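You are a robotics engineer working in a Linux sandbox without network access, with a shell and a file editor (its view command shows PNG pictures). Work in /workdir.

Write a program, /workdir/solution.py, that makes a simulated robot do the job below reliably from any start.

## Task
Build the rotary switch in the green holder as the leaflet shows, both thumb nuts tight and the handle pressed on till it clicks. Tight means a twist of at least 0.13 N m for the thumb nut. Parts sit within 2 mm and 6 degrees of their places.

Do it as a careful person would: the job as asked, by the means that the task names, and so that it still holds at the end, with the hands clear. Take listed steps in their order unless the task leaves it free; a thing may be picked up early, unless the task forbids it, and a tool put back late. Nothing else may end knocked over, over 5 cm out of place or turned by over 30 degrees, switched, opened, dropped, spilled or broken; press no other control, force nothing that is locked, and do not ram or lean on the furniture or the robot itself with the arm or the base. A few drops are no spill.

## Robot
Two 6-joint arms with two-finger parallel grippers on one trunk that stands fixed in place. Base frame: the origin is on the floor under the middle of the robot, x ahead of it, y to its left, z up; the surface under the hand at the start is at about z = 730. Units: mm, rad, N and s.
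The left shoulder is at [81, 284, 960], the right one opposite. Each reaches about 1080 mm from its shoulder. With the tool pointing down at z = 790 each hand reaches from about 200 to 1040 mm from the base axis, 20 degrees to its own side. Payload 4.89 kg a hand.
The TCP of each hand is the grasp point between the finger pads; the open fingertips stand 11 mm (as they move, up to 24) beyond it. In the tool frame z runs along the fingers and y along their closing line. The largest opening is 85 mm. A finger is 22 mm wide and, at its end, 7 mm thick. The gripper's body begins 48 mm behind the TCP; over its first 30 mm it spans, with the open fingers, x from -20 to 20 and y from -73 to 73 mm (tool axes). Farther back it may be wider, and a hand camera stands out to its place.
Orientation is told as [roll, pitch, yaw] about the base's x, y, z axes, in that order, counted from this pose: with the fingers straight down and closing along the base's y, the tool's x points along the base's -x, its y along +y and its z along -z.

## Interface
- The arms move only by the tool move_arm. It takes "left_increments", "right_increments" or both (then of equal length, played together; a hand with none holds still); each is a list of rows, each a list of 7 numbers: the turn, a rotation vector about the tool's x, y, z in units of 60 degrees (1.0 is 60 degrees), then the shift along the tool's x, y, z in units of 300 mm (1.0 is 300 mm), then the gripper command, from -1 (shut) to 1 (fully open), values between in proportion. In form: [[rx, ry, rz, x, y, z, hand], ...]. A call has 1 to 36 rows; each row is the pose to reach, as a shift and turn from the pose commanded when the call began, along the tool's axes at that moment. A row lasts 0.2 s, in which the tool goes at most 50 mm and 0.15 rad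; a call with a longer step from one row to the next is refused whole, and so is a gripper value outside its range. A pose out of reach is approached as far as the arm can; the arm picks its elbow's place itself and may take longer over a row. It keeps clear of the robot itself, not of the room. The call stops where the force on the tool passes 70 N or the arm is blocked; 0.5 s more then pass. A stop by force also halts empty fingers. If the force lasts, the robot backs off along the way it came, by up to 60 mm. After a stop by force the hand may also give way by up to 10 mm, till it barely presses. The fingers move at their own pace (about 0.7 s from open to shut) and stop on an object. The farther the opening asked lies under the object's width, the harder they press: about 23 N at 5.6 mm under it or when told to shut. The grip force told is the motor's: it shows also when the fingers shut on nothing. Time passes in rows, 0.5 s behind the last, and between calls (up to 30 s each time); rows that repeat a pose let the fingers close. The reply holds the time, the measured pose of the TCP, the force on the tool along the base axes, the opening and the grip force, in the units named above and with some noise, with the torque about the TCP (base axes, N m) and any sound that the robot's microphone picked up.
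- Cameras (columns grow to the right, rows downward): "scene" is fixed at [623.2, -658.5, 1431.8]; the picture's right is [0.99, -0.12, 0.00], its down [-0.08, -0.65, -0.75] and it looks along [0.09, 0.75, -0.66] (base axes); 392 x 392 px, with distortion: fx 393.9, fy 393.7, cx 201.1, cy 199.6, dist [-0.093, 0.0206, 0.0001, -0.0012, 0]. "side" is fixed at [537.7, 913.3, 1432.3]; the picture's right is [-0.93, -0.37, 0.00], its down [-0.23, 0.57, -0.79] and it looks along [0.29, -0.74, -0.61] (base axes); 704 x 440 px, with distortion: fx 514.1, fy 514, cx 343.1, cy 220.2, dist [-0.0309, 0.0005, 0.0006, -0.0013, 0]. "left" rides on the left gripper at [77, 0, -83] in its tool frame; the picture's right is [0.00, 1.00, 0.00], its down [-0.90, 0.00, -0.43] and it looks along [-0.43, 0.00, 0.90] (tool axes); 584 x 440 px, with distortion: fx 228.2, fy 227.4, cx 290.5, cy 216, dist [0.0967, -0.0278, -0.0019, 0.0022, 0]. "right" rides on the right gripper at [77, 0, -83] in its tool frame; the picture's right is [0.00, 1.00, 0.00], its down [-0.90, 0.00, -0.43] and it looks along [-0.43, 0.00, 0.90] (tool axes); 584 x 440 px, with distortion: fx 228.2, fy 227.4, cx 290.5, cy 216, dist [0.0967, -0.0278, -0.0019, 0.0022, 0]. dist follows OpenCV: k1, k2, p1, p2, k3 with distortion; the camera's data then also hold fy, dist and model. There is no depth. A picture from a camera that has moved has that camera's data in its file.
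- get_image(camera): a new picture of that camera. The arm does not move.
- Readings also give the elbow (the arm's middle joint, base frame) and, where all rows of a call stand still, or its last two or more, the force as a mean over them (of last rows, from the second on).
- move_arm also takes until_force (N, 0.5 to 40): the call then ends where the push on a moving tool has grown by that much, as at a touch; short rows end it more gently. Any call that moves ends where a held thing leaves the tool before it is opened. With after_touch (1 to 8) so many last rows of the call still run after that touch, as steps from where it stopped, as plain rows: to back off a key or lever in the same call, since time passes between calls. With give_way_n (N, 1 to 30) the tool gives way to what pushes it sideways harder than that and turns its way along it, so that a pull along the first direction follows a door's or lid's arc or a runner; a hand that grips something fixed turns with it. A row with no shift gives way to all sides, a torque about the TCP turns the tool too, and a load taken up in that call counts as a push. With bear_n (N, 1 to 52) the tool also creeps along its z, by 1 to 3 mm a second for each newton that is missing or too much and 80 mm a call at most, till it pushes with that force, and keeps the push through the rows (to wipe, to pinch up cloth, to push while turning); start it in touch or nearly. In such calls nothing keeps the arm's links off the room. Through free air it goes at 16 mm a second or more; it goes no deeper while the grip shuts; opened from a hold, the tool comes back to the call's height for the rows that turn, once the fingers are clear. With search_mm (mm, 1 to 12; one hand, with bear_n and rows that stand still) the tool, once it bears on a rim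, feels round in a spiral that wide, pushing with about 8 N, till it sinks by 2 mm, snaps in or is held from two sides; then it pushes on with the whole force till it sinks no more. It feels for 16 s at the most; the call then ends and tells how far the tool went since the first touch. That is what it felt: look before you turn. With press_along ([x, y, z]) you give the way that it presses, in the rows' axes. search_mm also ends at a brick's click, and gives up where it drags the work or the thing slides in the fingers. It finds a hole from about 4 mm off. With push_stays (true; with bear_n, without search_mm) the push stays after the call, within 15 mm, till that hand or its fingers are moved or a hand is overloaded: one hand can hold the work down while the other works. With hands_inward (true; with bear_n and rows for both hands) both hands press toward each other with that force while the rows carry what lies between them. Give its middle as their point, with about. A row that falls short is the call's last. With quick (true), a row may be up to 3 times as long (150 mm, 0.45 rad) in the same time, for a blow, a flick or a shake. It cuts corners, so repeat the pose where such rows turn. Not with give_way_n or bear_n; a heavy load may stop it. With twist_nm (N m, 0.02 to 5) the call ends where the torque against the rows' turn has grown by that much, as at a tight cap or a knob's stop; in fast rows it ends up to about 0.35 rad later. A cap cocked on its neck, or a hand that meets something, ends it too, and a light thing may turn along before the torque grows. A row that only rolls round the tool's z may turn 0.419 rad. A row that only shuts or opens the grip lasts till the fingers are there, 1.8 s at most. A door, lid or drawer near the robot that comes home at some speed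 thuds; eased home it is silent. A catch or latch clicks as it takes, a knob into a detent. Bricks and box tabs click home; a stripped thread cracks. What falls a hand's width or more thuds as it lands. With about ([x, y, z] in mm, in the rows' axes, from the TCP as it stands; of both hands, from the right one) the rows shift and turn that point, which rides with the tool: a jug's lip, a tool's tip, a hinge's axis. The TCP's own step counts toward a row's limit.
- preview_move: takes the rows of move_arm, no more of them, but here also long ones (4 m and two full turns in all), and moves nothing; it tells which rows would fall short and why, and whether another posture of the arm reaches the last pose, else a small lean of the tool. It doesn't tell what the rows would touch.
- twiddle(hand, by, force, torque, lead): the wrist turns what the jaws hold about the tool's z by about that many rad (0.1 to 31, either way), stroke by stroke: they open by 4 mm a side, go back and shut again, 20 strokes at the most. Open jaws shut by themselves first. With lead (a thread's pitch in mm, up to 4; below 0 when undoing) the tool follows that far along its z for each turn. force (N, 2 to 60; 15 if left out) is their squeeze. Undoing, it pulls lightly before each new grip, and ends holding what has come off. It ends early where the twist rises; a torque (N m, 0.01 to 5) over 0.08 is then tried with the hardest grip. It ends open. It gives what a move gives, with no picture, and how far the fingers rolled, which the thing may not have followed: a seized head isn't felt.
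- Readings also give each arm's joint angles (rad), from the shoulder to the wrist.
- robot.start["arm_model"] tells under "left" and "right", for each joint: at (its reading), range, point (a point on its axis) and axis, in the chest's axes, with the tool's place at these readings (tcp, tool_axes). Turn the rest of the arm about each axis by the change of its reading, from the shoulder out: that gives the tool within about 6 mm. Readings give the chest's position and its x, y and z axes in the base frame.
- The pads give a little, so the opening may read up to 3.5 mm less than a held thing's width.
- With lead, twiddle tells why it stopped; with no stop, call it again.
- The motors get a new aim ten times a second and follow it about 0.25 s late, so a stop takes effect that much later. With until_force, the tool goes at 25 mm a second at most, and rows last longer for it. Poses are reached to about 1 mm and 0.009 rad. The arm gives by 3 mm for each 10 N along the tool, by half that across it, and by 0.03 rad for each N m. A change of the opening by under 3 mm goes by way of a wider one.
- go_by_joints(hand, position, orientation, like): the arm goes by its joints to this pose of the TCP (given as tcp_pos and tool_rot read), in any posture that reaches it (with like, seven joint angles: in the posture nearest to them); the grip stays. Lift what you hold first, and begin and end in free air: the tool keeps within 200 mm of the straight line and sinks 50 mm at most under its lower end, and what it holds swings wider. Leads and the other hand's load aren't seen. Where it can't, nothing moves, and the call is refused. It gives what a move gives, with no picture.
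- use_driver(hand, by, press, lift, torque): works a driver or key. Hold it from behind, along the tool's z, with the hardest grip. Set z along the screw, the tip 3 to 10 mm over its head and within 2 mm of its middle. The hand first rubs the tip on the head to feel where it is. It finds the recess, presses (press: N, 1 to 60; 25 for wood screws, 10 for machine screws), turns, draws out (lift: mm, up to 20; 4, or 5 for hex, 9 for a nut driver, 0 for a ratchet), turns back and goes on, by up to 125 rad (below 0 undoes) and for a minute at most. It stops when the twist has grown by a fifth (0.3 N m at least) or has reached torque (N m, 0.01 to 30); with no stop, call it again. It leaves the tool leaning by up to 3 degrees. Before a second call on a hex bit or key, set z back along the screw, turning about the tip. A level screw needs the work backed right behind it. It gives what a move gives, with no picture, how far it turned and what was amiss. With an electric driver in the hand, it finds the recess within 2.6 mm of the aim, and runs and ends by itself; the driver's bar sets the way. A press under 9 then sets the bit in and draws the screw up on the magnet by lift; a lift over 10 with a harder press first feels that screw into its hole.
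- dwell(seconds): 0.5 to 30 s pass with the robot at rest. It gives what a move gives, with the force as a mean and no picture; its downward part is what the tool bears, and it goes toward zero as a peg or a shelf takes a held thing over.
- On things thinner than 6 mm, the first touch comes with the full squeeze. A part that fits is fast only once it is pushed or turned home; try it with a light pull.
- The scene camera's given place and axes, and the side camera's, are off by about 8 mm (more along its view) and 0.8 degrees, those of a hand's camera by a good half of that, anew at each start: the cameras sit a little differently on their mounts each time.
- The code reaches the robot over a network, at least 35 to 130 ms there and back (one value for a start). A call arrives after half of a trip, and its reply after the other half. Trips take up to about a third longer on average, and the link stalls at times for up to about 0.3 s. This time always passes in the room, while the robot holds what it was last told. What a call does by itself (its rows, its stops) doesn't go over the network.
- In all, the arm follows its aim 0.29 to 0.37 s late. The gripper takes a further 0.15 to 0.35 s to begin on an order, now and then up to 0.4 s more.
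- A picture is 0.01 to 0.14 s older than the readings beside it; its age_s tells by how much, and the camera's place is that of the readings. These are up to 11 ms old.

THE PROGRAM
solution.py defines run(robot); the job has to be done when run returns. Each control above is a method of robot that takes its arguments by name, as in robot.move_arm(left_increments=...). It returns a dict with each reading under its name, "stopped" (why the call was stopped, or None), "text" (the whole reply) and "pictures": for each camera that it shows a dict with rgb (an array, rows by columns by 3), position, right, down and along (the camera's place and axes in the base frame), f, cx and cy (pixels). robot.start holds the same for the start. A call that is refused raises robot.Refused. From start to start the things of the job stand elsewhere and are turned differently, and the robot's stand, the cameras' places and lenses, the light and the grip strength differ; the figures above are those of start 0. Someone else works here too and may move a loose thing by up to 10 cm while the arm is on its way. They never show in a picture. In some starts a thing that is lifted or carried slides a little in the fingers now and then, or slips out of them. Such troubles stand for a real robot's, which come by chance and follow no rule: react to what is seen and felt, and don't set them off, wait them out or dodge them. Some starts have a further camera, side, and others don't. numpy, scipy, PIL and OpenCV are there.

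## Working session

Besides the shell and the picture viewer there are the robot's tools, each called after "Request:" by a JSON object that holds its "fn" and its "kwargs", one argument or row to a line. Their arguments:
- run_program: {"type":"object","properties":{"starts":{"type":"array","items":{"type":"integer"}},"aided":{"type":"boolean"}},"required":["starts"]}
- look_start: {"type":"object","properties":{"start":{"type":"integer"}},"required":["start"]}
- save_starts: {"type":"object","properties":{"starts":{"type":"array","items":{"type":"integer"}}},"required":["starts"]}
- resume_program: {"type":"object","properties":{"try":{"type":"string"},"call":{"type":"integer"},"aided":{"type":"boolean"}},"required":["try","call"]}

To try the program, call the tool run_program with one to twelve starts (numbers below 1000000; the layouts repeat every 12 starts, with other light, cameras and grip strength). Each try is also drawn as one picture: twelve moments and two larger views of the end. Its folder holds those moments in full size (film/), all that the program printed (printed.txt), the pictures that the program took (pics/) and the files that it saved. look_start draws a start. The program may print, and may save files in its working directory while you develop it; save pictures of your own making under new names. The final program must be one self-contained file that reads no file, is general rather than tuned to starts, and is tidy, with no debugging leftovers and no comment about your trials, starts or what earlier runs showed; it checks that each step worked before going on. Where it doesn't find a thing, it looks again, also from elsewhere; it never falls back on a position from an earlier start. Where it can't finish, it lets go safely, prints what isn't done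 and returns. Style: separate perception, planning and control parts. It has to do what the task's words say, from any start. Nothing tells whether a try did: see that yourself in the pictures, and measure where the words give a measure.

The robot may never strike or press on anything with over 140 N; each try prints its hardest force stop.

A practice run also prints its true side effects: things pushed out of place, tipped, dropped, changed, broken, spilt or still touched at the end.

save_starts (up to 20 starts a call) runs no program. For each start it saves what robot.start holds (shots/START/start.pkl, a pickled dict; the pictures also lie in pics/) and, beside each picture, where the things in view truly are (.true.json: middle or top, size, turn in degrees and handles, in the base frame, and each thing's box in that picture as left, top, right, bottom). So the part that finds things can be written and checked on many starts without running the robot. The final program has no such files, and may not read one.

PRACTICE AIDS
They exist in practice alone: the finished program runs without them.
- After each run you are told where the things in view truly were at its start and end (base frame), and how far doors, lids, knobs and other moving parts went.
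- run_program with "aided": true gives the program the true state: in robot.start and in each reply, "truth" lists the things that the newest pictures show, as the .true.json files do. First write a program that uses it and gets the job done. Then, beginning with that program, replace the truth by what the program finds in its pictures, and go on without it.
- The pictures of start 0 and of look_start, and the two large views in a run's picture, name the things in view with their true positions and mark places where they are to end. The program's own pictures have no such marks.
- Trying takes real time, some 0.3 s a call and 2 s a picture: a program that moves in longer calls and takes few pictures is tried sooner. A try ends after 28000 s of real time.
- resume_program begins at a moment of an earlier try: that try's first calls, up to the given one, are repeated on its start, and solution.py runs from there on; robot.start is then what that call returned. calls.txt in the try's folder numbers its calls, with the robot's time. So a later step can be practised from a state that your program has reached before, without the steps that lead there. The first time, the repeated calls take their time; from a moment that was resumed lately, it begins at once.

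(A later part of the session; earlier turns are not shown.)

```bash
cd /workdir; cat src/d_perception.py
```

```text
# ======================================================================================
# Perception
# ======================================================================================

class CameraMount:
    """What is learnt about one hand camera."""

    def __init__(self, side=None):
        self.side = side
        self.told = CAMERA_IN_TOOL      # where the pictures' data put it on the tool
        self.offset = np.zeros(3)       # by how much those data differ from the arm's readings
        self.correction = Pose()        # from its told place to its real one

    def match_readings(self, views, tools):
        """Ties the pictures' camera data to the tool poses that were read with them."""
        axes = Rotation.from_matrix([tool.R.T @ view.told.R for view, tool in zip(views, tools)]).mean()
        rows = np.concatenate([np.c_[np.eye(3), tool.R] for tool in tools])
        spans = np.concatenate([view.told.p - tool.p for view, tool in zip(views, tools)])
        solution = np.linalg.solve(rows.T @ rows + np.diag([0.02, 0.02, 5, 0, 0, 0]), rows.T @ spans)
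        self.offset, self.told = solution[:3], Pose(solution[3:], axes.as_matrix())


class View:
    """One picture with its camera. A hand camera's view also knows the hand, which hides part of it."""

    def __init__(self, picture, mount=None, gap=None):
        self.rgb = picture['rgb'].astype(np.float32)
        self.focal = np.array([picture['f'], picture.get('fy', picture['f'])])
        self.centre = np.array([picture['cx'], picture['cy']])
        self.distortion = np.array(picture.get('dist', np.zeros(5)), float)
        axes = Rotation.from_matrix(np.array([picture[k] for k in ('right', 'down', 'along')], float).T)
        self.told = Pose(picture['position'], axes.as_matrix())
        self.mount, self.gap = mount or CameraMount(), gap
        self.limit = np.array(self.rgb.shape[1::-1]) - 1
        self.earlier = None             # a view that was taken from the same place before

    @property
    def camera(self):
        return self.told.shifted(-self.mount.offset) @ self.mount.correction

    @property
    def tool(self):
        return self.told.shifted(-self.mount.offset) @ self.mount.told.inverse()

    def project(self, points):
        """Pixels of the points; far outside the picture for those out of view."""
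        local = self.camera.local(points)
        depth = np.maximum(local[..., 2], 1e-3)
        x, y = local[..., 0] / depth, local[..., 1] / depth
        k1, k2, p1, p2, _ = self.distortion
        r2 = x * x + y * y
        gain = 1 + r2 * (k1 + r2 * k2)
        pixels = np.stack([x * gain + 2 * p1 * x * y + p2 * (r2 + 2 * x * x),
                           y * gain + 2 * p2 * x * y + p1 * (r2 + 2 * y * y)], -1) * self.focal + self.centre
        pixels[r2 > 2.6] = -1000
        return pixels

    def slopes(self, points):
        """Pixels of the points, and how they move (2 by 3) with each point."""
        pixels = self.project(points[:, None] + np.r_[np.zeros((1, 3)), np.eye(3) * 0.1])
        return pixels[:, 0], (pixels[:, 1:] - pixels[:, :1]).transpose(0, 2, 1) / 0.1

    def shows(self, points, border=3, cover=()):
        """Which points lie in the picture and are neither behind the hand nor behind the covering things."""
        pixels = self.project(points)
        shown = ((pixels >= border) & (pixels <= self.limit - border)).all(-1)
        for thing in cover:
            shown[shown] = ~thing.hides(points[shown], self.camera.p, 1.0)
        if self.gap is None:
            return shown
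        eye = (self.mount.told @ self.mount.correction).p
        rays = self.tool.local(points[shown]) - eye
        rays[np.abs(rays) < 1e-6] = 1e-6
        boxes = hand_boxes(self.gap)[:FINGER_BOXES] + np.array([[-1.0], [1.0]]) * 0.8
        hidden = np.zeros(len(rays), bool)
        for mirror in SIDES:
            flip = np.array([1, mirror, 1])
            for box in boxes:
                ends = (box[:, None] - eye * flip) / (rays * flip)
                hidden |= ends.min(0).max(1) < np.minimum(ends.max(0).min(1), 1.0)
        shown[shown] = ~hidden
        return shown

    def sample(self, pixels, interpolation=cv2.INTER_LINEAR):
        pixels = pixels.astype(np.float32)
        return cv2.remap(self.rgb, pixels[..., 0], pixels[..., 1], interpolation, borderMode=cv2.BORDER_REPLICATE)

    def colours_at(self, points):
        return self.sample(self.project(points)[None])[0] if len(points) else np.zeros((0, 3))

    def change_at(self, points):
        """How much the colours at a grid of points stand out from those in the earlier view."""
        if not self.earlier:
            return np.ones(points.shape[:-1])
        now, then = (log_colour(view.sample(view.project(points))) for view in (self, self.earlier))
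        return contrast(now - then - np.median(log_colour(self.rgb) - log_colour(self.earlier.rgb), (0, 1)))

    def from_above(self, middle, size, step):
        """The level square round middle, redrawn as seen from above: colours, points and where it is seen."""
        offsets = np.arange(-size / 2, size / 2, step)
        points = middle + np.stack([*np.meshgrid(offsets, offsets), np.zeros((len(offsets),) * 2)], -1)
        coarse = self.shows(points[::4, ::4]).astype(np.uint8)
        seen = np.kron(coarse, np.ones((4, 4), np.uint8))[:len(offsets), :len(offsets)]
        return self.sample(self.project(points)), points, cv2.erode(seen, np.ones((5, 5))) > 0

    def cells(self, pixels, slopes, shifts):
        """Rows and columns to which each of the shifts takes each of the pixels."""
        moved = pixels[:, :, None].astype(np.float32) + slopes.astype(np.float32) @ shifts.T.astype(np.float32)
        return tuple(np.clip(moved[:, i] + 0.5, 0, self.limit[i]).astype(np.int32) for i in (1, 0))

    @cached_property
    def directions(self):
        return edge_directions(self.rgb)

    @cached_property
    def brassiness(self):
        return np.clip((log_colour(self.rgb) @ (0.5, 0.5, -1) - 0.25) / 0.15, 0, 1)


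def log_colour(rgb):
    return np.log(rgb + 25)


def edge_directions(rgb):
    """Per pixel, twice the angle of the colour gradient as a complex number, near 1 in size on clear edges."""
    smooth = cv2.GaussianBlur(log_colour(rgb), (0, 0), 0.7)
    gradient = (cv2.Scharr(smooth, -1, 1, 0) + 1j * cv2.Scharr(smooth, -1, 0, 1)) / 32
    energy = (np.abs(gradient) ** 2).sum(2)
    floor = 0.03 ** 2 + 4 * np.median(energy) + 0.5 * cv2.GaussianBlur(energy, (0, 0), 2.0)
    return ((gradient ** 2).sum(2) / (energy + floor)).astype(np.complex64)


def picture_edges(view, shape, pose, cover=()):
    """The shape's edges that the view shows: points, pixels, their slopes, unit normals and trust."""
    points, tangents, trust = shape.edges(pose.local(view.camera.p), pose.R[2])
    points, tangents = pose.apply(points), tangents @ pose.R.T
    whole, keep = trust.sum(), view.shows(points, cover=cover)
    pixels, slopes = view.slopes(points[keep])
    tangents = np.einsum('nij,nj->ni', slopes, tangents[keep])
    trust = trust[keep] / whole * np.clip(norm(tangents) / norm(slopes[:, 0]), 0, 1)
    return points[keep], pixels, slopes, unit(tangents)[:, ::-1] * (1, -1), trust


def strip_credit(view, pose, cover, shifts):
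    """A bridge is a plain block but for the brass strip on its top: how far the colours bear out each shift."""
    normals = np.repeat(np.r_[np.eye(3), -np.eye(3)], 3, 0)
    lengthwise = np.tile(np.outer((-2.2, 0, 2.2), (1, 0, 0)), (6, 1)) * (normals[:, :1] == 0)
    points = pose.apply(BRIDGE.middle + UP * 0.4 + normals * BRIDGE.size / 2 + lengthwise)
    facing = (unit(view.camera.p - points) * (normals @ pose.R.T)).sum(1) > 0.35
    keep = facing & view.shows(points, cover=cover)
    brass = view.brassiness[view.cells(*view.slopes(points[keep]), shifts)]
    return np.where(normals[keep, 2:] > 0, 0.2 * brass - 0.04, -0.15 * brass).sum(0) / 3


def agreement(views, shape, pose, cover=(), shifts=np.zeros((1, 3))):
    """How well the pictures' edges run along the shape's, for each shift of it: 0 to nearly 1."""
    total, weight = 0.0, 0.0
    for view in views:
        _, pixels, slopes, normals, trust = picture_edges(view, shape, pose, cover)
        wanted = (normals[:, 0] - 1j * normals[:, 1]) ** 2 * trust
        total = total + (wanted.astype(np.complex64) @ view.directions[view.cells(pixels, slopes, shifts)]).real
        weight += trust.sum()
        if shape is BRIDGE:
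            total = total + trust.sum() * strip_credit(view, pose, cover, shifts)
    return total / max(weight, 0.45 * min(len(views), 2))


def score_in(views, shape, pose, cover=()):
    return float(agreement(views, shape, pose, cover)[0])


def search(views, shape, guess, reach, turn_by=np.pi, cover=(), heights=(0,)):
    """Tries all shifts and level turns round the guess. Returns the best pose and its agreement."""
    pivot = guess.apply(shape.anchor)
    step = max(0.6, 1.1 * min(norm(pivot - view.camera.p) / view.focal[0] for view in views))
    offsets = np.arange(-np.ceil(reach / step), np.ceil(reach / step) + 1) * step
    shifts = np.array(list(product(offsets, offsets, heights)))
    if abs(guess.R[2, 2]) > 0.999:
        turn_by = min(turn_by, shape.symmetry / 2)
    count = int(np.ceil(turn_by * norm((guess.apply(shape.skin) - pivot)[:, :2]).max() / step / 2.2))
    best, best_score = guess, -1.0
    for angle in np.arange(-count, count + 1) * turn_by / max(count, 1):
        pose = guess.spun(angle, pivot)
        scores = agreement(views, shape, pose, cover, shifts)
        if scores.max() > best_score:
            best, best_score = pose.shifted(shifts[scores.argmax()]), scores.max()
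    return best, best_score


def measure_edges(view, shape, pose, reach, cover=()):
    """Looks across each edge for its true place. Returns points, px per mm of each, misses in px, weights."""
    points, pixels, slopes, normals, trust = picture_edges(view, shape, pose, cover)
    if not len(points):
        return points, points, trust, trust
    across = np.arange(-reach - 1, reach + 1.01, 0.5)
    line = pixels[:, None] + across[:, None] * normals[:, None]
    along = (normals[:, ::-1] * (1, -1))[:, None]
    profile = sum(view.sample(line + k * along, cv2.INTER_CUBIC) for k in (-0.8, 0, 0.8)) / 3
    step, across = norm(profile[:, 2:] - profile[:, :-2]), across[2:-2]
    peak = (step[:, 1:-1] >= step[:, 2:]) & (step[:, 1:-1] > step[:, :-2])
    index = (step[:, 1:-1] * peak * np.exp(-(across / reach) ** 2)).argmax(1)
    rows = np.arange(len(points))
    before, at, after = (step[rows, index + k] for k in range(3))
    miss = across[index] + 0.25 * np.clip((before - after) / np.minimum(before - 2 * at + after, -1e-6), -1, 1)
    contrast = np.clip(at / (5 + 0.08 * profile.mean((1, 2))), 0, 1) * peak[rows, index]
    return points, np.einsum('ni,nij->nj', normals, slopes), miss, trust * contrast ** 2


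def robust_step(jacobian, miss, weight, spread, so_far, scale):
    """The change of the unknowns that explains the misses best, outliers set aside, given their spreads."""
    change = np.zeros(len(spread))
    stiffness = np.diag(np.asarray(spread, float) ** -2)
    for _ in range(5):
        pull = jacobian.T * (400 * weight / (1 + ((miss - jacobian @ change) / scale) ** 2))
        change = np.linalg.solve(pull @ jacobian + stiffness, pull @ miss - stiffness @ so_far)
    return change


def pose_jacobian(points, gains, pose):
    """How the misses change as the points shift and turn with the pose, along its own axes."""
    return np.c_[gains @ pose.R, np.cross(points - pose.p, gains) @ pose.R]


def nudged(pose, change):
    return pose @ Pose(change[:3], turn(change[3:]))


FIXED = 1e-5
ON_LEVEL = (5, 5, FIXED, FIXED, FIXED, 0.3)
ANY_WAY = (5, 5, 5, 0.2, 0.2, 0.3)


def refine(views, shape, pose, spread=ON_LEVEL, cover=(), reaches=(2.5, 2, 1.5, 1.5)):
    """Fits the shape's edges to the views; the spreads are along and about the base's axes."""
    total = np.zeros(6)
    for reach in reaches:
        points, gains, miss, weight = map(np.concatenate, zip(*(measure_edges(v, shape, pose, reach, cover)
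                                                                for v in views)))
        middle = Pose(pose.apply(shape.middle))
        change = robust_step(pose_jacobian(points, gains, middle), miss, weight, spread, total, reach * 0.3)
        pose, total = nudged(middle, change) @ middle.inverse() @ pose, total + change
    return Thing(shape, pose, score_in(views, shape, pose, cover))


def adjust_mount(views, pose, measure, scales):
    """Fits the camera's mount and the pose of one fixed thing together to what measure finds in the views."""
    mount = views[0].mount
    spread = (20, 20, FIXED, FIXED, FIXED, 0.3, 8, 8, 8, 0.015, 0.015, 0.015)
    total = np.r_[np.zeros(6), mount.correction.p, turn_vector(mount.correction.R)]
    for scale in scales:
        rows = []
        for view in views:
            points, gains, miss, weight = measure(view, pose, scale)
            rows.append((np.c_[pose_jacobian(points, gains, pose), -pose_jacobian(points, gains, view.camera)],
                         miss, weight))
        change = robust_step(*map(np.concatenate, zip(*rows)), spread, total, scale * 0.3)
        pose, mount.correction = nudged(pose, change[:6]), nudged(mount.correction, change[6:])
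        total += change
    return pose


def calibrate(views, shape, pose):
    """Finds the mount of the views' camera from one fixed thing seen from all round.

    Returns the thing's pose and its agreement in each view.
    """
    sightings = {}

    def against_sighting(view, where, _):
        local, wanted, normals, trust = sightings[view]
        pixels, slopes = view.slopes(where.apply(local))
        gains = np.einsum('ni,nij->nj', normals, slopes)
        return where.apply(local), gains, ((wanted - pixels) * normals).sum(1), trust

    for reach, heights in ((26, (-14, -7, 0, 7, 14)), (6, (-3, 0, 3))):
        for view in views:
            found = [search([view], shape, pose.raised(height), reach, 0.03) for height in heights]
            seen = refine([view], shape, max(found, key=lambda f: f[1])[0], (5, 5, 5, 0.01, 0.01, 0.1))
            points, pixels, _, normals, trust = picture_edges(view, shape, seen.pose)
            sightings[view] = seen.pose.local(points), pixels, normals, trust * max(seen.score, 0.0) ** 2
        pose = adjust_mount(views, pose, against_sighting, (40, 10, 3))
    pose = adjust_mount(views, pose, lambda view, where, reach: measure_edges(view, shape, where, reach),
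                        (2.5, 2, 1.5, 1.5))
    return pose, [score_in([view], shape, pose) for view in views]


COLOUR_BOUNDS = {       # least and most of (log red/green, log green/blue, green)
    'red': ((0.25, -0.4, 0), (3.0, 0.5, 255)),
    'yellow': ((-0.15, 0.4, 50), (0.55, 3.0, 255)),
    'brass': ((-0.15, 0.25, 10), (0.7, 3.0, 255)),
    'blue': ((-2.0, -1.5, 20), (-0.08, -0.17, 255)),
    'green': ((-1.0, -0.1, 20), (0.03, 0.6, 255)),
< truncated lines 294-297 >
...: ((-3.0, -3.0, 0), (3.0, 3.0, 255))}


def is_colour(rgb, name):
    logs = np.log(rgb + 8)
    values = np.stack([logs[..., 0] - logs[..., 1], logs[..., 1] - logs[..., 2], rgb[..., 1]], -1)
    low, high = COLOUR_BOUNDS[name]
    return ((values >= low) & (values <= high)).all(-1)


def has_its_colour(views, thing, cover=()):
    points = thing.pose.apply(thing.shape.face if thing.pose.tilt < 0.5 else thing.shape.girdle)
    colours = np.concatenate([view.colours_at(points[view.shows(points, cover=cover)]) for view in views])
    return len(colours) > 0.2 * len(points) and bool(is_colour(np.median(colours, 0), thing.shape.colour))


def contrast(difference):
    """How much a difference of log colours stands out; shade counts less than hue."""
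    light = difference.mean(-1, keepdims=True)
    return np.minimum(np.hypot(light[..., 0], 2 * norm(difference - light)), 0.5)


def peaks(values, radius, least, count):
    """Row and column of the highest local maxima."""
    rows, columns = np.nonzero((values >= cv2.dilate(values, np.ones((2 * radius + 1,) * 2))) & (values > least))
    return [(rows[i], columns[i]) for i in np.argsort(-values[rows, columns])[:count]]


def outline_spots(view, shape, middle, size, count):
    """Rough poses within a square at which the outline of the shape's top may lie."""
    top, step = shape.prisms[0], shape.radius / 22
    colours, points, seen = view.from_above(np.array([*middle[:2], TABLE + top.span[1]]), size, step)
    directions = edge_directions(colours) * seen
    rims = [p.outline(step) for p in shape.prisms if abs(p.span[1] - top.span[1]) < 0.1]
    outline, normals = (np.concatenate(parts) @ (1, 1j) for parts in zip(*rims))
    yaws, scores = np.arange(0, np.pi, np.pi / 32), []
    for spin in np.exp(1j * yaws):
        kernel, cells = np.zeros((47, 47), np.complex64), np.round(outline * spin / step) + 23 + 23j
        np.add.at(kernel, (cells.imag.astype(int), cells.real.astype(int)), (normals * spin) ** 2 / len(outline))
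        scores.append(sum(cv2.filter2D(part(directions).copy(), -1, part(kernel).copy(),
                                       borderType=cv2.BORDER_CONSTANT) for part in (np.real, np.imag)))
    scores = np.array(scores)
    return [Pose.upright(*points[cell][:2], TABLE, yaws[scores[:, cell[0], cell[1]].argmax()])
            for cell in peaks(scores.max(0), 8, 0.17, count)]


def specks(view, middle, size, colour='any'):
    """Small things that stand out from the ground within a square: their places and the colours round them.

    What an earlier view showed just so is left out.
    """
    colours, points, seen = view.from_above(np.array([*middle[:2], TABLE + 7]), size, 1.0)
    small = cv2.resize(colours, None, fx=1 / 3, fy=1 / 3, interpolation=cv2.INTER_AREA).astype(np.uint8)
    ground = cv2.resize(cv2.medianBlur(small, 17), colours.shape[1::-1]).astype(np.float32)
    odd = np.minimum(contrast(log_colour(colours) - log_colour(ground)), view.change_at(points))
    odd *= seen & is_colour(colours, colour)
    return [(points[r, c] - UP * 7, colours[max(r - 9, 0):r + 10, max(c - 9, 0):c + 10])
            for r, c in peaks(cv2.GaussianBlur(odd, (0, 0), 5), 7, 0.055, 60)]


def blemishes(views, thing, colour, known):
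    """The places on a thing's top that differ most from the rest of it and from before, and have the colour."""
    points = thing.pose.apply(thing.shape.prisms[0].grid(2.5))
    odd, seen = np.zeros((2, len(points)))
    for view in views:
        shown = view.shows(points, cover=[other for other in known if other is not thing])
        if shown.sum() > 20:
            above = points[shown] + UP * 4
            rgb = view.colours_at(above)
            odd[shown] += is_colour(rgb, colour) * np.minimum(
                contrast(log_colour(rgb) - log_colour(np.median(rgb, 0))), view.change_at(above[None])[0])
            seen[shown] += 1
    nearness = np.exp(-(norm(points[:, None, :2] - points[:, :2]) / 6) ** 2)
    odd = nearness @ odd / (nearness @ seen + 3)
    return spread_out([Pose(points[index]) for index in np.argsort(-odd) if odd[index] > 0.07], 14)[:4]


def spread_out(poses, distance):
    kept = []
    for pose in poses:
        if all(norm(pose.p - other.p) > distance for other in kept):
            kept.append(pose)
    return kept


def recognise(view, shape, guess, reach, turn_by=np.pi, cover=()):
    """The shape near the guess, or None if the view shows nothing of its form and colour there."""
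    pose, score = search([view], shape, guess, reach, turn_by, cover)
    if score < 0.2:
        return None
    thing = refine([view], shape, pose, cover=cover)
    return thing if thing.score > 0.25 and has_its_colour([view], thing) else None


def best_of(things):
    return max(filter(None, things), key=lambda thing: thing.score, default=None)


def without_repeats(things):
    kept = []
    for thing in sorted(things, key=lambda t: -t.score):
        if not any(other.shape is thing.shape and distance_between(other.pose, thing.pose) < 5 for other in kept):
            kept.append(thing)
    return kept


def nearest_views(views, point, known, count):
    views = [view for view in views if view.shows(point[None], 8, known)[0]]
    return sorted(views, key=lambda view: norm(view.camera.p - point))[:count]


def cross_check(views, thing, known=()):
    """The thing fitted to the nearest views that show it. It scores what the two best of them give."""
    views = nearest_views(views, thing.middle, known, 4)
    if len(views) < 2:
        return Thing(thing.shape, thing.pose, 0.1 + thing.score / 2)
    pose = refine(views, thing.shape, thing.pose, reaches=(2, 1.5)).pose
    return Thing(thing.shape, pose, float(np.mean(sorted(score_in([v], thing.shape, pose) for v in views)[-2:])))


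def find_fixture(looks, shape, size, known=()):
    """The holder or the stand, or None. Looks are pairs of a view and the middle of the square to search in it."""
    found = [recognise(view, shape, guess, 10, 0.1) for view, middle in looks
             for guess in outline_spots(view, shape, middle, size, 5)
             if not any(thing.covers(guess.p) for thing in known)]
    best = best_of(cross_check([view for view, _ in looks], thing) for thing in without_repeats(filter(None, found)))
    return best if best and best.score > 0.3 else None


def find_leaflet(views, holder):
    """The leaflet, which leans back somewhere behind the holder."""
    shifts = np.array([(x, y, 0) for x, y in product(np.arange(-15, 15, 1.5), repeat=2)])
    found = []
    for x, y in product(range(150, 241, 30), range(-150, 151, 30)):
        guess = Pose(holder.p + (x, y, 4.5), LEAFLET_AXES)
        scores = agreement(views, LEAFLET, guess, shifts=shifts)
        found.append(Thing(LEAFLET, guess.shifted(shifts[scores.argmax()]), scores.max()))
    return best_of(found)


def in_the_open(view, point, things, margin):
    """Whether a point on the table is neither under nor behind any of the things."""
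    point = (point + UP * 5)[None]
    return not any((thing.covers(point, margin) | thing.hides(point, view.camera.p, margin))[0] for thing in things)


def find_parts(view, shapes, middle, size, known):
    """Sightings of the shapes, standing on the table within a square, clear of the known things.

    Also returns the places of all small things seen there, whatever they are.
    """
    found = []
    for pattern, kinds in ((REAR_PLATE, (DECK, FRONT_PLATE, REAR_PLATE)), (MARKING_PLATE, (MARKING_PLATE,))):
        for guess in outline_spots(view, pattern, middle, size, 6):
            if in_the_open(view, guess.p, known, 0.0):
                found += filter(None, (recognise(view, shape, guess, 7, 0.1) for shape in kinds if shape in shapes))
    large = [*known, *(thing for thing in found if thing.score > 0.42)]
    places = [(place, colours) for place, colours in specks(view, middle, size) if in_the_open(view, place, large, 5)]
    for place, colours in places:
        for shape in shapes:
            if not shape.is_plate and is_colour(colours, shape.colour).mean() > 0.12:
                found += filter(None, [recognise(view, shape, Pose(place), 5 + shape.radius * 0.35)])
    return found, [place for place, _ in places]


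def things_near(things, point, distance):
    return [thing for thing in things if norm((thing.pose.p - point)[:2]) < distance + thing.shape.radius]


def settle_fit(views, shape, pose, cover):
    """The part fitted to the views: in the pose's own attitude, unless it clearly leans."""
    on_table = abs(Thing(shape, pose).footing[2] - TABLE) < 0.1
    resting = refine(views, shape, pose, (5, 5, FIXED if on_table else 3, FIXED, FIXED, 0.3), cover)
    leaning = refine(views, shape, resting.pose, ANY_WAY, cover, (4, 3, 2.5, 2, 1.5, 1.5))
    if leaning.score > resting.score + 0.07 and leaning.footing[2] > TABLE - 2:
        return Thing(shape, leaning.pose, leaning.score - 0.07)
    return resting


def weighed(thing, known):
    """A sighting with its score cut if it is overturned, and more if nothing near could hold it as it lies."""
    aslant = thing.shape.size.max() > 40 and np.abs(thing.pose.R[2]).max() < 0.995
    in_the_air = ((aslant or thing.footing[2] > TABLE + 1.5)
                  and all(norm(thing.skin[::3, None] - other.skin).min() > 7 for other in known))
    return Thing(thing.shape, thing.pose, thing.score - 0.12 * in_the_air - 0.02 * (thing.pose.tilt > 1))


def fit_fallen(views, shape, spot, reach, turn_by, known, tries):
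    """The part in the attitude that explains the views best, resting near the spot; or None."""
    cover, found = things_near(known, spot.p, 60), []
    heights = np.arange(-7.5, 7.6, 2.5) if spot.p[2] > TABLE + 0.1 else (0,)
    for guess in shape.resting_poses(spot.p):
        for quarter in range(4 if abs(guess.R[2, 2]) < 0.999 else 2):
            found.append(search(views, shape, guess.spun(spot.yaw + quarter * QUARTER, spot.p), reach, turn_by,
                                cover, heights))
    found.sort(key=lambda f: -f[1])
    things = [settle_fit(views, shape, pose, cover) for pose, score in found[:tries]
              if score > max(0.12, found[0][1] - 0.15)]
    return best_of(weighed(thing, cover) for thing in things if has_its_colour(views, thing, cover))


def fit_again(views, thing, known):
    """The ways in which closer views may show a part of whose place and attitude there is a rough idea."""
    shape, footing, cover = thing.shape, thing.footing, things_near(known, thing.middle, 60)
    turn_by = 0.2 if shape.size.max() > 40 else QUARTER / 2
    found = [fit_fallen(views, shape, Pose.upright(*footing[:2], level, thing.heading), 12, turn_by, known, 6)
             for level in [TABLE] + [footing[2]] * int(footing[2] > TABLE + 4)]
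    itself = weighed(settle_fit(views, shape, thing.pose, cover), cover)
    return [*filter(None, found), *[itself] * has_its_colour(views, itself, cover)]


def find_in_place(views, shape, pose, rise, known):
    """The part where it belongs, or stuck up to rise above that."""
    cover = things_near(known, pose.p, 60)
    found = [search(views, shape, pose.raised(height), 2, 0.1, cover, (-2, 0, 2))
             for height in range(0, int(rise) + 3, 6)]
    return settle_fit(views, shape, max(found, key=lambda f: f[1])[0], cover)


def landing_spot(lost, known):
    """Where a part would rest that had gone straight down from its last pose."""
    tops = [thing.pose.p[2] + thing.shape.prisms[0].span[1] for thing in known
            if thing.shape.is_plate and thing.pose.tilt < 0.1 and thing.covers(lost.middle)]
    return Pose.upright(*lost.footing[:2], max([TABLE, *tops]), lost.heading)


def find_fallen(looks, lost, size, known):
    """Rough sightings of a part that may lie in any attitude, on the table or on one of the known things."""
    views, shape, spots, found = [view for view, _ in looks], lost.shape, [], []
    for view, middle in looks:
        if shape.is_plate:
            seen = outline_spots(view, shape, middle, size, 4)
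        else:
            seen = [Pose(place) for place, _ in specks(view, middle, size, shape.colour)]
        spots += [spot for spot in seen if in_the_open(view, spot.p, known, -10 if shape.is_plate else 1)]
    for thing in known:
        if thing.shape.is_plate and thing.shape is not LEAFLET and not shape.is_plate:
            spots += blemishes(nearest_views(views, thing.middle, (), 4), thing, shape.colour,
                               things_near(known, thing.pose.p, 60))
    for spot in [landing_spot(lost, known), *spread_out(spots, 9)]:
        near = nearest_views(views, spot.p + UP * 10, things_near(known, spot.p, 60), 3)
        if near:
            found.append(fit_fallen(near, shape, spot, 11, 0.12 if shape.is_plate else QUARTER / 2, known, 3))
    return without_repeats(filter(None, found))


def lies_inside(thing, others):
    """Whether a sighting takes up room that belongs to one of the others."""
    core = thing.middle + 0.6 * (thing.skin - thing.middle)
    return any(other.shape.solid(other.pose.local(core)).mean() > 0.25 for other in others)


def now_and_then(views, thing, cover):
    """How well the nearest views bear the thing out, and how well the earlier ones from the same places did."""
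    views = nearest_views(views, thing.middle, (), 3)
    if not views:
        return 0.0, 0.0
    return tuple(max(score_in(group, thing.shape, thing.pose, cover), 0.0)
                 for group in (views, [view.earlier for view in views]))


def identify(view, part, shapes, cover):
    """What a close view shows at the part's place: the part, another of about its size, or None."""
    rivals = [shape for shape in dict.fromkeys(shapes)
              if shape is not part.shape and shape is not SPINDLE and 0.7 < shape.radius / part.shape.radius < 1.4]
    itself = recognise(view, part.shape, part.pose, 4.5, 0.3, cover)
    rival = best_of(recognise(view, shape, part.pose, 4, cover=cover) for shape in rivals)
    if rival and rival.score > max(0.35, itself.score + 0.05 if itself else 0.0):
        return rival
    return itself if itself and itself.score > 0.3 else None


def bridge_seat(view, seat, settled, load):
    """A bridge's seat moves with the deck, which has some play on the rods."""
    deck = next(thing for thing in settled[::-1] if thing.shape is DECK)
    cover = [Thing(load.shape, view.tool @ load.pose), *settled[settled.index(deck) + 1:],
             *(thing for thing in settled if thing.shape in (REAR_PLATE, SPINDLE))]
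    seen = refine([view], DECK, deck.pose, (1, 1, FIXED, FIXED, FIXED, 0.02), cover)
    if seen.score < 0.3 or not close_to(seen.pose, deck.pose, 1.8, 0.04):
        return seat
    return seen.pose @ deck.pose.inverse() @ seat


def seated_pose(views, thing, settled):
    """The fitted part as the views show it."""
    return refine(views, thing.shape, thing.pose, (2, 2, 1, 0.03, 0.03, 0.05), settled, (3, 2, 1.5, 1.5))
```

```bash
cd /workdir; cat src/e_bench.py
```

```text
def overlap(a, b):
    """Whether two things could not both be where they were seen."""
    return bool(distance_between(a.pose, b.pose) < a.shape.radius + b.shape.radius + 2
                and (a.covers(b.skin, 1.0).any() or b.covers(a.skin, 1.0).any()))


class Bench:
    """What is known about the things on the table."""

    SIDE_LIMITS = (-580.0, 525.0)       # counted from the holder, the neighbours' tall things begin here
    KIT_LIMITS = (-520.0, 430.0)        # and their small ones here

    def __init__(self, holder, leaflet):
        self.holder, self.leaflet = holder, leaflet
        self.stand = None
        self.loose = []
        self.fitted = []
        self.specks = []                # places of small things, known or not
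        self.gone = []                  # parts as they lay when they were struck off the list
        self.misses = []                # things that the hand did not find where they were seen
        self.bumps = []                 # where the fingertips were when they met something unknown

    @property
    def settled(self):
        """The things that stay where they are."""
        return [thing for thing in (self.holder, self.stand, *self.fitted) if thing]

    @property
    def things(self):
        return [self.leaflet, *self.settled, *self.loose]

    def seat(self, step):
        return self.holder.pose @ step.seat

    def missing(self, shapes):
        """Those of the shapes of which fewer lie loose than are asked for."""
        return {shape for shape in shapes if sum(part.shape is shape for part in self.loose) < shapes.count(shape)}

    def take_stock(self, looks, size, shapes):
        """Lists the missing parts that stand as they were laid out.

        Looks are pairs of a view and the middle of a square to search in it.
        """
        if not self.stand:
            self.stand = find_fixture(looks, STAND, size, self.things)
            self.loose += [Thing(SPINDLE, self.stand.pose @ SPINDLE_IN_STAND)] if self.stand else []
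        views, known, sightings = [view for view, _ in looks], self.things, []
        for view, middle in looks:
            things, places = find_parts(view, self.missing(shapes) - {SPINDLE}, middle, size, known)
            sightings += filter(self.may_be_ours, things)
            self.specks += places
        checked = without_repeats(cross_check(views, thing, known) for thing in without_repeats(sightings))
        for thing in sorted(checked, key=self.credit, reverse=True):
            if (thing.shape in self.missing(shapes) and self.credit(thing) > 0.2
                    and not any(overlap(thing, other) for other in self.settled + self.loose)):
                self.loose.append(thing)

    def may_be_ours(self, thing):
        side = thing.pose.p[1] - self.holder.pose.p[1]
        return thing.shape.is_plate or self.KIT_LIMITS[0] < side < self.KIT_LIMITS[1]

    def times_missed(self, thing):
        return sum(miss.shape is thing.shape and norm(miss.middle - thing.middle) < 5 for miss in self.misses)

    def credit(self, thing):
        """The thing's score, less something for each time that the hand has missed it there."""
        return thing.score - 0.12 * self.times_missed(thing)

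    def novelty(self, thing, table_views, switch_views):
        """By how much views that were taken again bear a sighting out better than they did at first.

        The table's first views are older than the switch, so that on it only the switch's own count.
        """
        if lies_inside(thing, self.things):
            return 0.0
        cover = things_near(self.things, thing.middle, 60)
        (table, table_before), (switch, switch_before) = (now_and_then(views, thing, cover)
                                                          for views in (table_views, switch_views))
        if any(part.covers(thing.middle, 2.0) for part in self.fitted):
            return switch - switch_before
        if any(part.shape is thing.shape and norm(part.middle - thing.middle) < 12 for part in self.gone):
            return table
        return min(table - table_before, switch - switch_before if switch > 0.35 else 1.0)

    def remove(self, part):
        self.loose.remove(part)
        self.gone.append(part)
        self.specks = [place for place in self.specks if not part.covers(place, 8.0)]

    def surroundings(self):
        """Points on the leaflet, on the cheeks that prop it, and on the bounds toward the neighbours."""
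        board = self.leaflet.skin
        rim = board[np.abs(self.leaflet.pose.local(board)[:, 1]) > 209][::8]
        cheeks = np.concatenate([rim - UP * drop for drop in range(12, 260, 12)])
        bounds = [(x, y, z) for x in range(-100, 400, 20) for y in self.SIDE_LIMITS for z in range(40, 340, 20)]
        return np.concatenate([board, cheeks[cheeks[:, 2] > TABLE], self.holder.pose.p + bounds])

    def obstacles(self, without=None):
        """Points on everything that the hand has to keep clear of."""
        things = [thing for thing in self.settled + self.loose if thing is not without]
        return np.concatenate([self.surroundings(), *self.bumps, *(thing.skin for thing in things)])
```

```bash
cd /workdir; cat src/f_planning.py; sed -n 290,299p src/d_perception.py
```

```text
# ======================================================================================
# Planning
# ======================================================================================

CLEAR_HEIGHT = TABLE + 115      # over everything that stands on the table
CARRYING_HEIGHT = TABLE + 30    # over the loose parts
PARKING = {'left': Pose((420, 470, 1050), FINGERS_DOWN), 'right': Pose((420, -470, 1050), FINGERS_DOWN)}
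HALF_TURN = Pose(R=about_z(np.pi))
RELEASE = 6.0                   # how much wider than a fitted part the fingers open
NUT_SWEEP = 1.7                 # a longer stroke would bring a finger to the spindle


def line_of_poses(start, goal, yaws, shift, angle):
    """Poses from start (left out) to goal, at most shift and angle apart; yaws are both ends' yaws."""
    leans = [yaw_and_lean(p.R)[1] for p in (start, goal)]
    swing = np.hypot(yaws[1] - yaws[0], norm(leans[1] - leans[0])) * 1.05
    count = max(1, int(np.ceil(max(norm(goal.p - start.p) / shift, swing / angle))))
    return [Pose(start.p + (goal.p - start.p) * t,
                 tool_axes(yaws[0] + (yaws[1] - yaws[0]) * t, leans[0] + (leans[1] - leans[0]) * t))
            for t in np.arange(1, count + 1) / count]


def box_distance(points, boxes):
    outside = np.maximum(np.maximum(boxes[:, 0] - points[:, None], points[:, None] - boxes[:, 1]), 0)
    return float(norm(outside).min(initial=40.0))


def clearance(tool, gap, points, load=None):
    """The least distance from the hand and its load (a Thing in the tool frame) to any of the points."""
    local = tool.local(points)
    local = local[(np.abs(local[:, 0]) < 130) & (np.abs(local[:, 1]) < 110) & (local[:, 2] < 130)]
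    room = box_distance(load.pose.local(local), load.shape.box[None]) if load else 40.0
    local[:, 1] = np.abs(local[:, 1])
    return min(room, box_distance(local[local[:, 2] < 50], hand_boxes(gap)))


def lowest_point(tool, gap, load=None):
    corners = [(x, s * y, z) for box in hand_boxes(gap) for x, y, z in product(*box.T) for s in SIDES]
    if load:
        corners += list(load.pose.apply(list(product(*load.shape.box.T))))
    return tool.apply(corners)[:, 2].min()


def nearby(points, pose, distance=230):
    return points[norm((points - pose.p)[:, :2]) < distance]


def viewing_pose(kinematics, target, distance, obstacles, yaw, slant, floor):
    """A tool pose that shows the target at the given slant (x, y) from the camera's axis, or None.

    Of the poses that are in reach and clear, it is the one nearest to upright and to the given yaw and distance.
    """
    direction = CAMERA_IN_TOOL.R @ unit(np.array([*slant, 1.0]))
    outward = unit((target - kinematics.shoulder)[:2])
    options = sorted(product(np.arange(0, 0.8, 0.1), np.radians(np.arange(-180, 180, 20)), (0, 25, 50, 80)),
                     key=lambda o: 4 * o[0] + abs(o[1]) / 2 + o[2] / 120)
    for lean, change, farther in options:
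        axes = tool_axes(yaw + change, outward * lean)
        pose = Pose(target - axes @ (CAMERA_IN_TOOL.p + direction * (distance + farther)), axes)
        pose = pose.raised(max(0.0, floor - lowest_point(pose, FULL_GAP)))
        if (kinematics.reaches(pose) and kinematics.stretch(pose) < 0.98
                and clearance(pose, FULL_GAP, obstacles) > 22):
            return pose
    return None


def route(kinematics, start, goal, gap, obstacles, floor, load=None):
    """Poses from straight over start to straight over goal that clear all in between, or None.

    A load is carried no higher than it has to be. Where the straight way is shut, the hand draws back first.
    """
    ends = [(pose, clearance(pose, gap, obstacles, load)) for pose in (start, goal)]

    def safe_height(pose):
        margin = min(10.0, *(room + distance_between(pose, end) / 3 - 0.5 for end, room in ends))
        rise = floor - lowest_point(pose, gap, load)
        near = nearby(obstacles, pose)
        heights = pose.p[2] + (rise if load else max(rise, 0.0)) + np.arange(0, 200, 10)
        return next((z for z in heights if clearance(pose.at_height(z), gap, near, load) >= max(margin, 0.5)), 2000)

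    for back_first, back_last in ((0, 0), (60, 0), (0, 60), (70, 70), (140, 0), (0, 140), (150, 150)):
        corners = [start, start.shifted((-back_first, 0, 0)), goal.shifted((-back_last, 0, 0)), goal]
        poses = [start]
        for a, b in zip(corners, corners[1:]):
            poses += line_of_poses(a, b, [kinematics.unwound_yaw(a), kinematics.unwound_yaw(b)], 22.0, 0.13)
        heights = np.array([safe_height(pose) for pose in poses])
        heights[[0, -1]] = np.maximum(heights[[0, -1]], (start.p[2], goal.p[2]))
        heights = np.max([heights, np.r_[heights[1:], 0], np.r_[0, heights[:-1]]], 0)
        poses = [pose.at_height(z) for pose, z in zip(poses, heights)]
        if kinematics.reaches(*poses):
            return poses
    return None


@dataclass(eq=False)
class Hold:
    """The tool's pose in a part's frame, and the part's width between the fingers."""
    tool: Pose
    width: float
    cost: float = 0.0


@dataclass
class Pick:
    """One way of taking a part."""
    side: str
    hold: Hold
    source: Pose        # the part, turned to the one of its like poses that the hold refers to
    opening: float
    cost: float


@dataclass
class Transfer:
    """A part, its pick and where it then goes: to its seat (final) or to a handier place on the table."""
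    part: Thing
    pick: Pick
    target: Pose
    final: bool


def like_poses(shape, pose):
    """The poses in which a part looks the same."""
    count = 2 if shape.symmetry else 12
    return [pose @ Pose(R=about_z(2 * np.pi * k / count)) for k in range(count)]


def regular_holds(grips, pitches):
    return [Hold(grip.hold(pitch), grip.width, 2 * rank + 15 * abs(pitch))
            for (rank, grip), pitch in product(enumerate(grips), pitches)]


def free_holds(part, askew):
    """Yields holds for a part however it lies: along its own level axes or, if askew, along any level line."""
    shape, axes, skin = part.shape, part.pose.R, part.skin
    if askew:
        lines = [about_z(angle)[:, 0] for angle in np.arange(0, np.pi, np.pi / 8)]
    else:
        lines = axes.T if shape.symmetry else [axes[:, 2], unit(np.cross(axes[:, 2], UP + (1e-3, 0, 0)))]
    anchor, floor, top = part.pose.apply(shape.anchor), skin[:, 2].min(), skin[:, 2].max()
    levels = [floor + 1.2, floor + 4, floor + 7] + [top - 20] * int(top - floor > 30)
    for line, sign, pitch in product(lines, SIDES, (0,) if askew else np.arange(-4, 5) * 0.2):
        down = unit(line * line[2] - UP)
        frame = np.c_[np.cross(sign * line, down), sign * line, down]
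        tool = frame @ turn((0, pitch, 0))
        for offset, level in product(range(-12, 13, 3), levels) if abs(line[2]) < 0.4 else ():
            tips = Pose(anchor + frame[:, 0] * offset, tool).at_height(level + 11 * abs(np.sin(pitch)))
            x, y, z = tips.local(skin).T
            depth = np.minimum(11 - np.abs(x), -z)
            between = y[depth > -1.5]
            if not len(between):
                continue
            width, centre = np.ptp(between), (between.min() + between.max()) / 2
            bite = min(depth[side * (y - centre) > width / 2 - 0.5].max() for side in SIDES)
            if bite > 2.8 and 5 < width < FULL_GAP - 7:
                pose = part.pose.inverse() @ tips @ Pose((0, centre, -fingertip(width)))
                yield Hold(pose, width, 2 * abs(pitch) + abs(offset) / 8 + max(6 - bite, 0) + (level - floor) / 10)


def release_pose(shape, hold):
    """How a held part is best let go over the origin, and what that costs.

    The hand pitches so that the part comes as near upright as it can (the spindle: flat) and has least to fall.
    """
    in_hand, options = hold.tool.inverse(), []
    upright = np.clip(np.arctan2(in_hand.R[0, 2], -in_hand.R[2, 2]), -0.8, 0.8)
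    for pitch in (upright, *np.arange(-4, 5) * 0.2):
        tool = Pose(R=FINGERS_DOWN @ turn((0, pitch, 0)))
        part = Thing(shape, tool @ in_hand)
        drop = max(part.footing[2] - lowest_point(tool, hold.width) + 0.5, 0.0)
        tilt = abs(part.pose.tilt - QUARTER) if shape is SPINDLE else part.pose.tilt
        pose = part.pose.shifted(UP * drop - part.footing)
        options.append((pose.spun(-pose.yaw if tilt < 0.1 else 0.0, np.zeros(3)), 12 * tilt + 0.6 * drop))
    return min(options, key=lambda option: option[1])


def reach_in(shape, hold):
    """How far the fingers reach past the nearest point of a part that they hold."""
    return fingertip(hold.width) - hold.tool.local(shape.skin)[:, 2].min()


def hover_pose(shape, source, hold):
    """Where the hand waits and looks before it takes a part: drawn back along its fingers."""
    return source @ hold.tool @ Pose((0, 0, -reach_in(shape, hold) - 24))


def lift_height(shape):
    return 26.0 if shape is SPINDLE else 14.0


class TransferPlanner:
    """Chooses the arm and the hold for a part, and a stop on the table if no one hold does it all."""

    def __init__(self, kinematics, bench):
        self.kinematics, self.bench = kinematics, bench
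        self.busy_side = None

    def plan(self, steps, busy_side):
        """The next transfer toward the first of the steps; None if none of its parts can be taken."""
        self.busy_side = busy_side
        return next(filter(None, self._transfers(steps)), None)

    def resting_place(self, side, shape, hold, near):
        """Where and how a held part can be let go, or None."""
        obstacles, release = self.bench.obstacles(), release_pose(shape, hold)[0]
        return next((place @ release for place in self._free_places(shape, near, obstacles)
                     if self._can_put_down(side, Thing(shape, place @ release), hold, obstacles)), None)

    def _transfers(self, steps):
        """Yields transfers, or None for those that cannot be done, the most pressing first."""
        step, loose = steps[0], self.bench.loose
        seatings = self._regular_seatings(step)
        parts = [part for part in loose if part.shape is step.shape]
        for part in parts:
            if part.in_line_with(self.bench.seat(step)):
                yield self._push_on(part, seatings)
        if step.shape is SPINDLE:
            yield from (self._to_seat_as_it_lies(part, step) for part in parts if not part.is_upright)
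        yield from (self._to_table(part) for part in loose if not part.is_upright)
        yield from (self._rescue(part, steps) for part in loose if part.is_upright)
        yield from (self._to_seat(part, seatings, self.bench.obstacles(part)) for part in parts if part.is_upright)
        yield from (self._to_table(part, seatings) for part in parts if part.is_upright)
        yield from (self._to_table(part, askew=True) for part in parts)
        for part in parts:
            yield from (self._to_table(other) for other in things_near(loose, part.middle, 25 + part.shape.radius)
                        if other is not part)

    def _strain(self, side, *poses):
        """A cost for poses near the arm's limits; None if one is beyond them or near the other hand."""
        kinematics = self.kinematics[side]
        other = next(pose for name, pose in PARKING.items() if name != side)
        stretch = max(map(kinematics.stretch, poses))
        if stretch > 0.988 or not kinematics.reaches(*poses) or min(distance_between(p, other) for p in poses) < 270:
            return None
        return 100 * max(stretch - 0.96, 0) + 0.2 * max(abs(kinematics.roll(pose)) for pose in poses)

    def _seatings(self, step, holds):
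        """For each side and hold with which the part can be fitted: the cost and the seat."""
        seat, seatings = self.bench.seat(step), {}
        obstacles = nearby(np.concatenate([self.bench.surroundings(), *(thing.skin for thing in self.bench.settled),
                                           *(part.skin for part in self.bench.loose if part.is_upright)]), seat)
        if step.shape is NUT:
            seat = seat @ Pose(R=about_z(NUT_SWEEP / 2))
        for hold, pose in product(holds, (seat, seat @ HALF_TURN)):
            tool = pose @ hold.tool
            way = [tool.raised(z) for z in np.linspace(0, step.waiting_height - step.seat.p[2] + 8, 8)]
            if step.shape is NUT:
                way.append(tool @ Pose(R=about_z(NUT_SWEEP)))
            if tool.R[2, 2] > -np.cos(0.85) or any(clearance(at, hold.width + extra, obstacles) < 0.5
                                                   for at in way for extra in (0, RELEASE)):
                continue
            for side in self.kinematics:
                strain = self._strain(side, *way)
                if strain is not None and strain < seatings.get((side, hold), (np.inf,))[0]:
                    seatings[side, hold] = strain, pose
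        return seatings

    def _regular_seatings(self, step):
        most = {NUT: 0, SPINDLE: 7}.get(step.shape, 2)
        return self._seatings(step, regular_holds(FITTING_GRIPS[step.shape], np.arange(-most, most + 1) / 10))

    def _picks(self, part, ways, obstacles, sources=None):
        """Yields the picks that are in reach and clear; ways are pairs of a side and a hold."""
        obstacles, own = nearby(obstacles, part.pose, 330), part.skin
        for (side, hold), source in product(ways, sources or like_poses(part.shape, part.pose)):
            tool, hover = source @ hold.tool, hover_pose(part.shape, source, hold)
            strain = self._strain(side, tool, hover, tool.raised(lift_height(part.shape) + 12))
            if strain is None or lowest_point(tool, hold.width) < TABLE + 1:
                continue
            way = [tool.shifted((hover.p - tool.p) * share) for share in (0.0, 0.3, 0.65, 1.0)]
            for extra in (22, 14, 8, 5):
                opening = min(hold.width + extra, FULL_GAP)
                room = min(clearance(pose, opening, obstacles) for pose in way)
                if room >= (3 if part.is_upright else 0.3) + extra / 8 and clearance(tool, opening, own) >= 1.5:
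                    cost = strain + hold.cost + (22 - extra) / 8 + max(10 - room, 0) / 3
                    yield Pick(side, hold, source, opening, cost + 0.7 * (side != self.busy_side))
                    break

    def _to_seat(self, part, seatings, obstacles, sources=None):
        options = [(pick, *seatings[pick.side, pick.hold]) for pick in self._picks(part, seatings, obstacles, sources)]
        if not options:
            return None
        pick, _, seat = min(options, key=lambda option: option[0].cost + option[1])
        return Transfer(part, pick, seat, True)

    def _to_seat_as_it_lies(self, part, step):
        return self._to_seat(part, self._seatings(step, free_holds(part, False)), self.bench.obstacles(part),
                             [part.pose])

    def _push_on(self, part, seatings):
        """A transfer that takes a part in line with its seat as if it had been brought there."""
        if not seatings:
            return None
        (side, hold), (_, seat) = min(seatings.items(), key=lambda item: item[0][1].cost + item[1][0])
        return Transfer(part, Pick(side, hold, Pose(part.pose.p, seat.R), hold.width + RELEASE, 0.0), seat, True)

    def _rescue(self, part, steps):
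        """A transfer that takes a part away before the growing stack shuts it in; None if there is no need."""
        last = max((index for index, step in enumerate(steps) if step.shape is part.shape), default=0)
        if last == 0 or part.shape is SPINDLE or distance_between(part.pose, self.bench.holder.pose) > 160:
            return None
        stack = [Thing(step.shape, self.bench.seat(step)) for step in steps[:last]]
        later = np.concatenate([self.bench.surroundings(), *(thing.skin for thing in self.bench.settled + stack)])
        if any(self._shifting_picks(part, later)):
            return None
        return self._to_table(part, self._regular_seatings(steps[last]), later)

    def _free_places(self, shape, near, obstacles):
        """Poses on the open table before the holder, the handiest first."""
        holder = self.bench.holder.pose
        taken = np.concatenate([obstacles, np.reshape(self.bench.specks, (-1, 3))])[:, :2]
        places = [holder.p + (x, y, 0) for x in range(-250, -60, 20) for y in range(-300, 301, 20)]
        room = [norm(taken - place[:2]).min() - shape.radius for place in places]
        costs = [norm(place - near.p) + norm(place - holder.p) - 6 * min(free, 55) for place, free in zip(places, room)]
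        return [Pose.upright(*places[index], holder.yaw + k * np.pi / 4) for index in np.argsort(costs)
                if room[index] > 20 for k in (0, 4, 2, 6, 1, 3, 5, 7)]

    def _can_put_down(self, side, part, hold, obstacles):
        tool, load = part.pose @ hold.tool, Thing(part.shape, hold.tool.inverse())
        strain = self._strain(side, tool, tool.raised(50), tool.shifted(-tool.R[:, 2] * 45))
        return (strain is not None and strain < 2
                and clearance(tool, min(hold.width + 14, FULL_GAP), obstacles, load) > 6)

    def _shifting_picks(self, part, obstacles, askew=False):
        """Yields picks for moving a part on the table, the best first."""
        if part.pose.tilt < 0.35 and part.shape is not SPINDLE and not askew:
            holds = regular_holds(shifting_grips(part.shape), np.arange(-5, 6) * 0.16)
            yield from self._picks(part, [(side, hold) for hold in sorted(holds, key=lambda hold: hold.cost)
                                          for side in self.kinematics], obstacles)
        if askew or not part.is_upright:
            holds = [Hold(hold.tool, hold.width, hold.cost + release_pose(part.shape, hold)[1])
                     for hold in free_holds(part, askew)]
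            yield from self._picks(part, [(side, hold) for hold in sorted(holds, key=lambda hold: hold.cost)
                                          for side in self.kinematics], obstacles, [part.pose])

    def _to_table(self, part, seatings=None, later=(), askew=False):
        """A transfer to the open table; with seatings, to where the part can go on among the later obstacles."""
        if part.shape is SPINDLE and part.is_upright:
            return None
        obstacles = self.bench.obstacles(part)
        later = np.concatenate([obstacles, np.reshape(later, (-1, 3))])
        picks = sorted(islice(self._shifting_picks(part, obstacles, askew), 24), key=lambda pick: pick.cost)[:6]
        releases = [release_pose(part.shape, pick.hold)[0] for pick in picks]
        stops = ((pick, place @ release) for place in self._free_places(part.shape, part.pose, obstacles)
                 for pick, release in zip(picks, releases)
                 if self._can_put_down(pick.side, Thing(part.shape, place @ release), pick.hold, obstacles))
        return next((Transfer(part, pick, place, False) for pick, place in islice(stops, 60)
                     if seatings is None or self._to_seat(Thing(part.shape, place), seatings, later)), None)
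    'yellow': ((-0.15, 0.4, 50), (0.55, 3.0, 255)),
    'brass': ((-0.15, 0.25, 10), (0.7, 3.0, 255)),
    'blue': ((-2.0, -1.5, 20), (-0.08, -0.17, 255)),
    'green': ((-1.0, -0.1, 20), (0.03, 0.6, 255)),
    'contact': ((-0.15, -0.12, 40), (0.38, 0.75, 255)),
    'ivory': ((-0.18, -0.18, 70), (0.3, 0.4, 255)),
    'black': ((-0.2, -0.25, 0), (0.25, 0.3, 150)),
    'any': ((-3.0, -3.0, 0), (3.0, 3.0, 255))}
```

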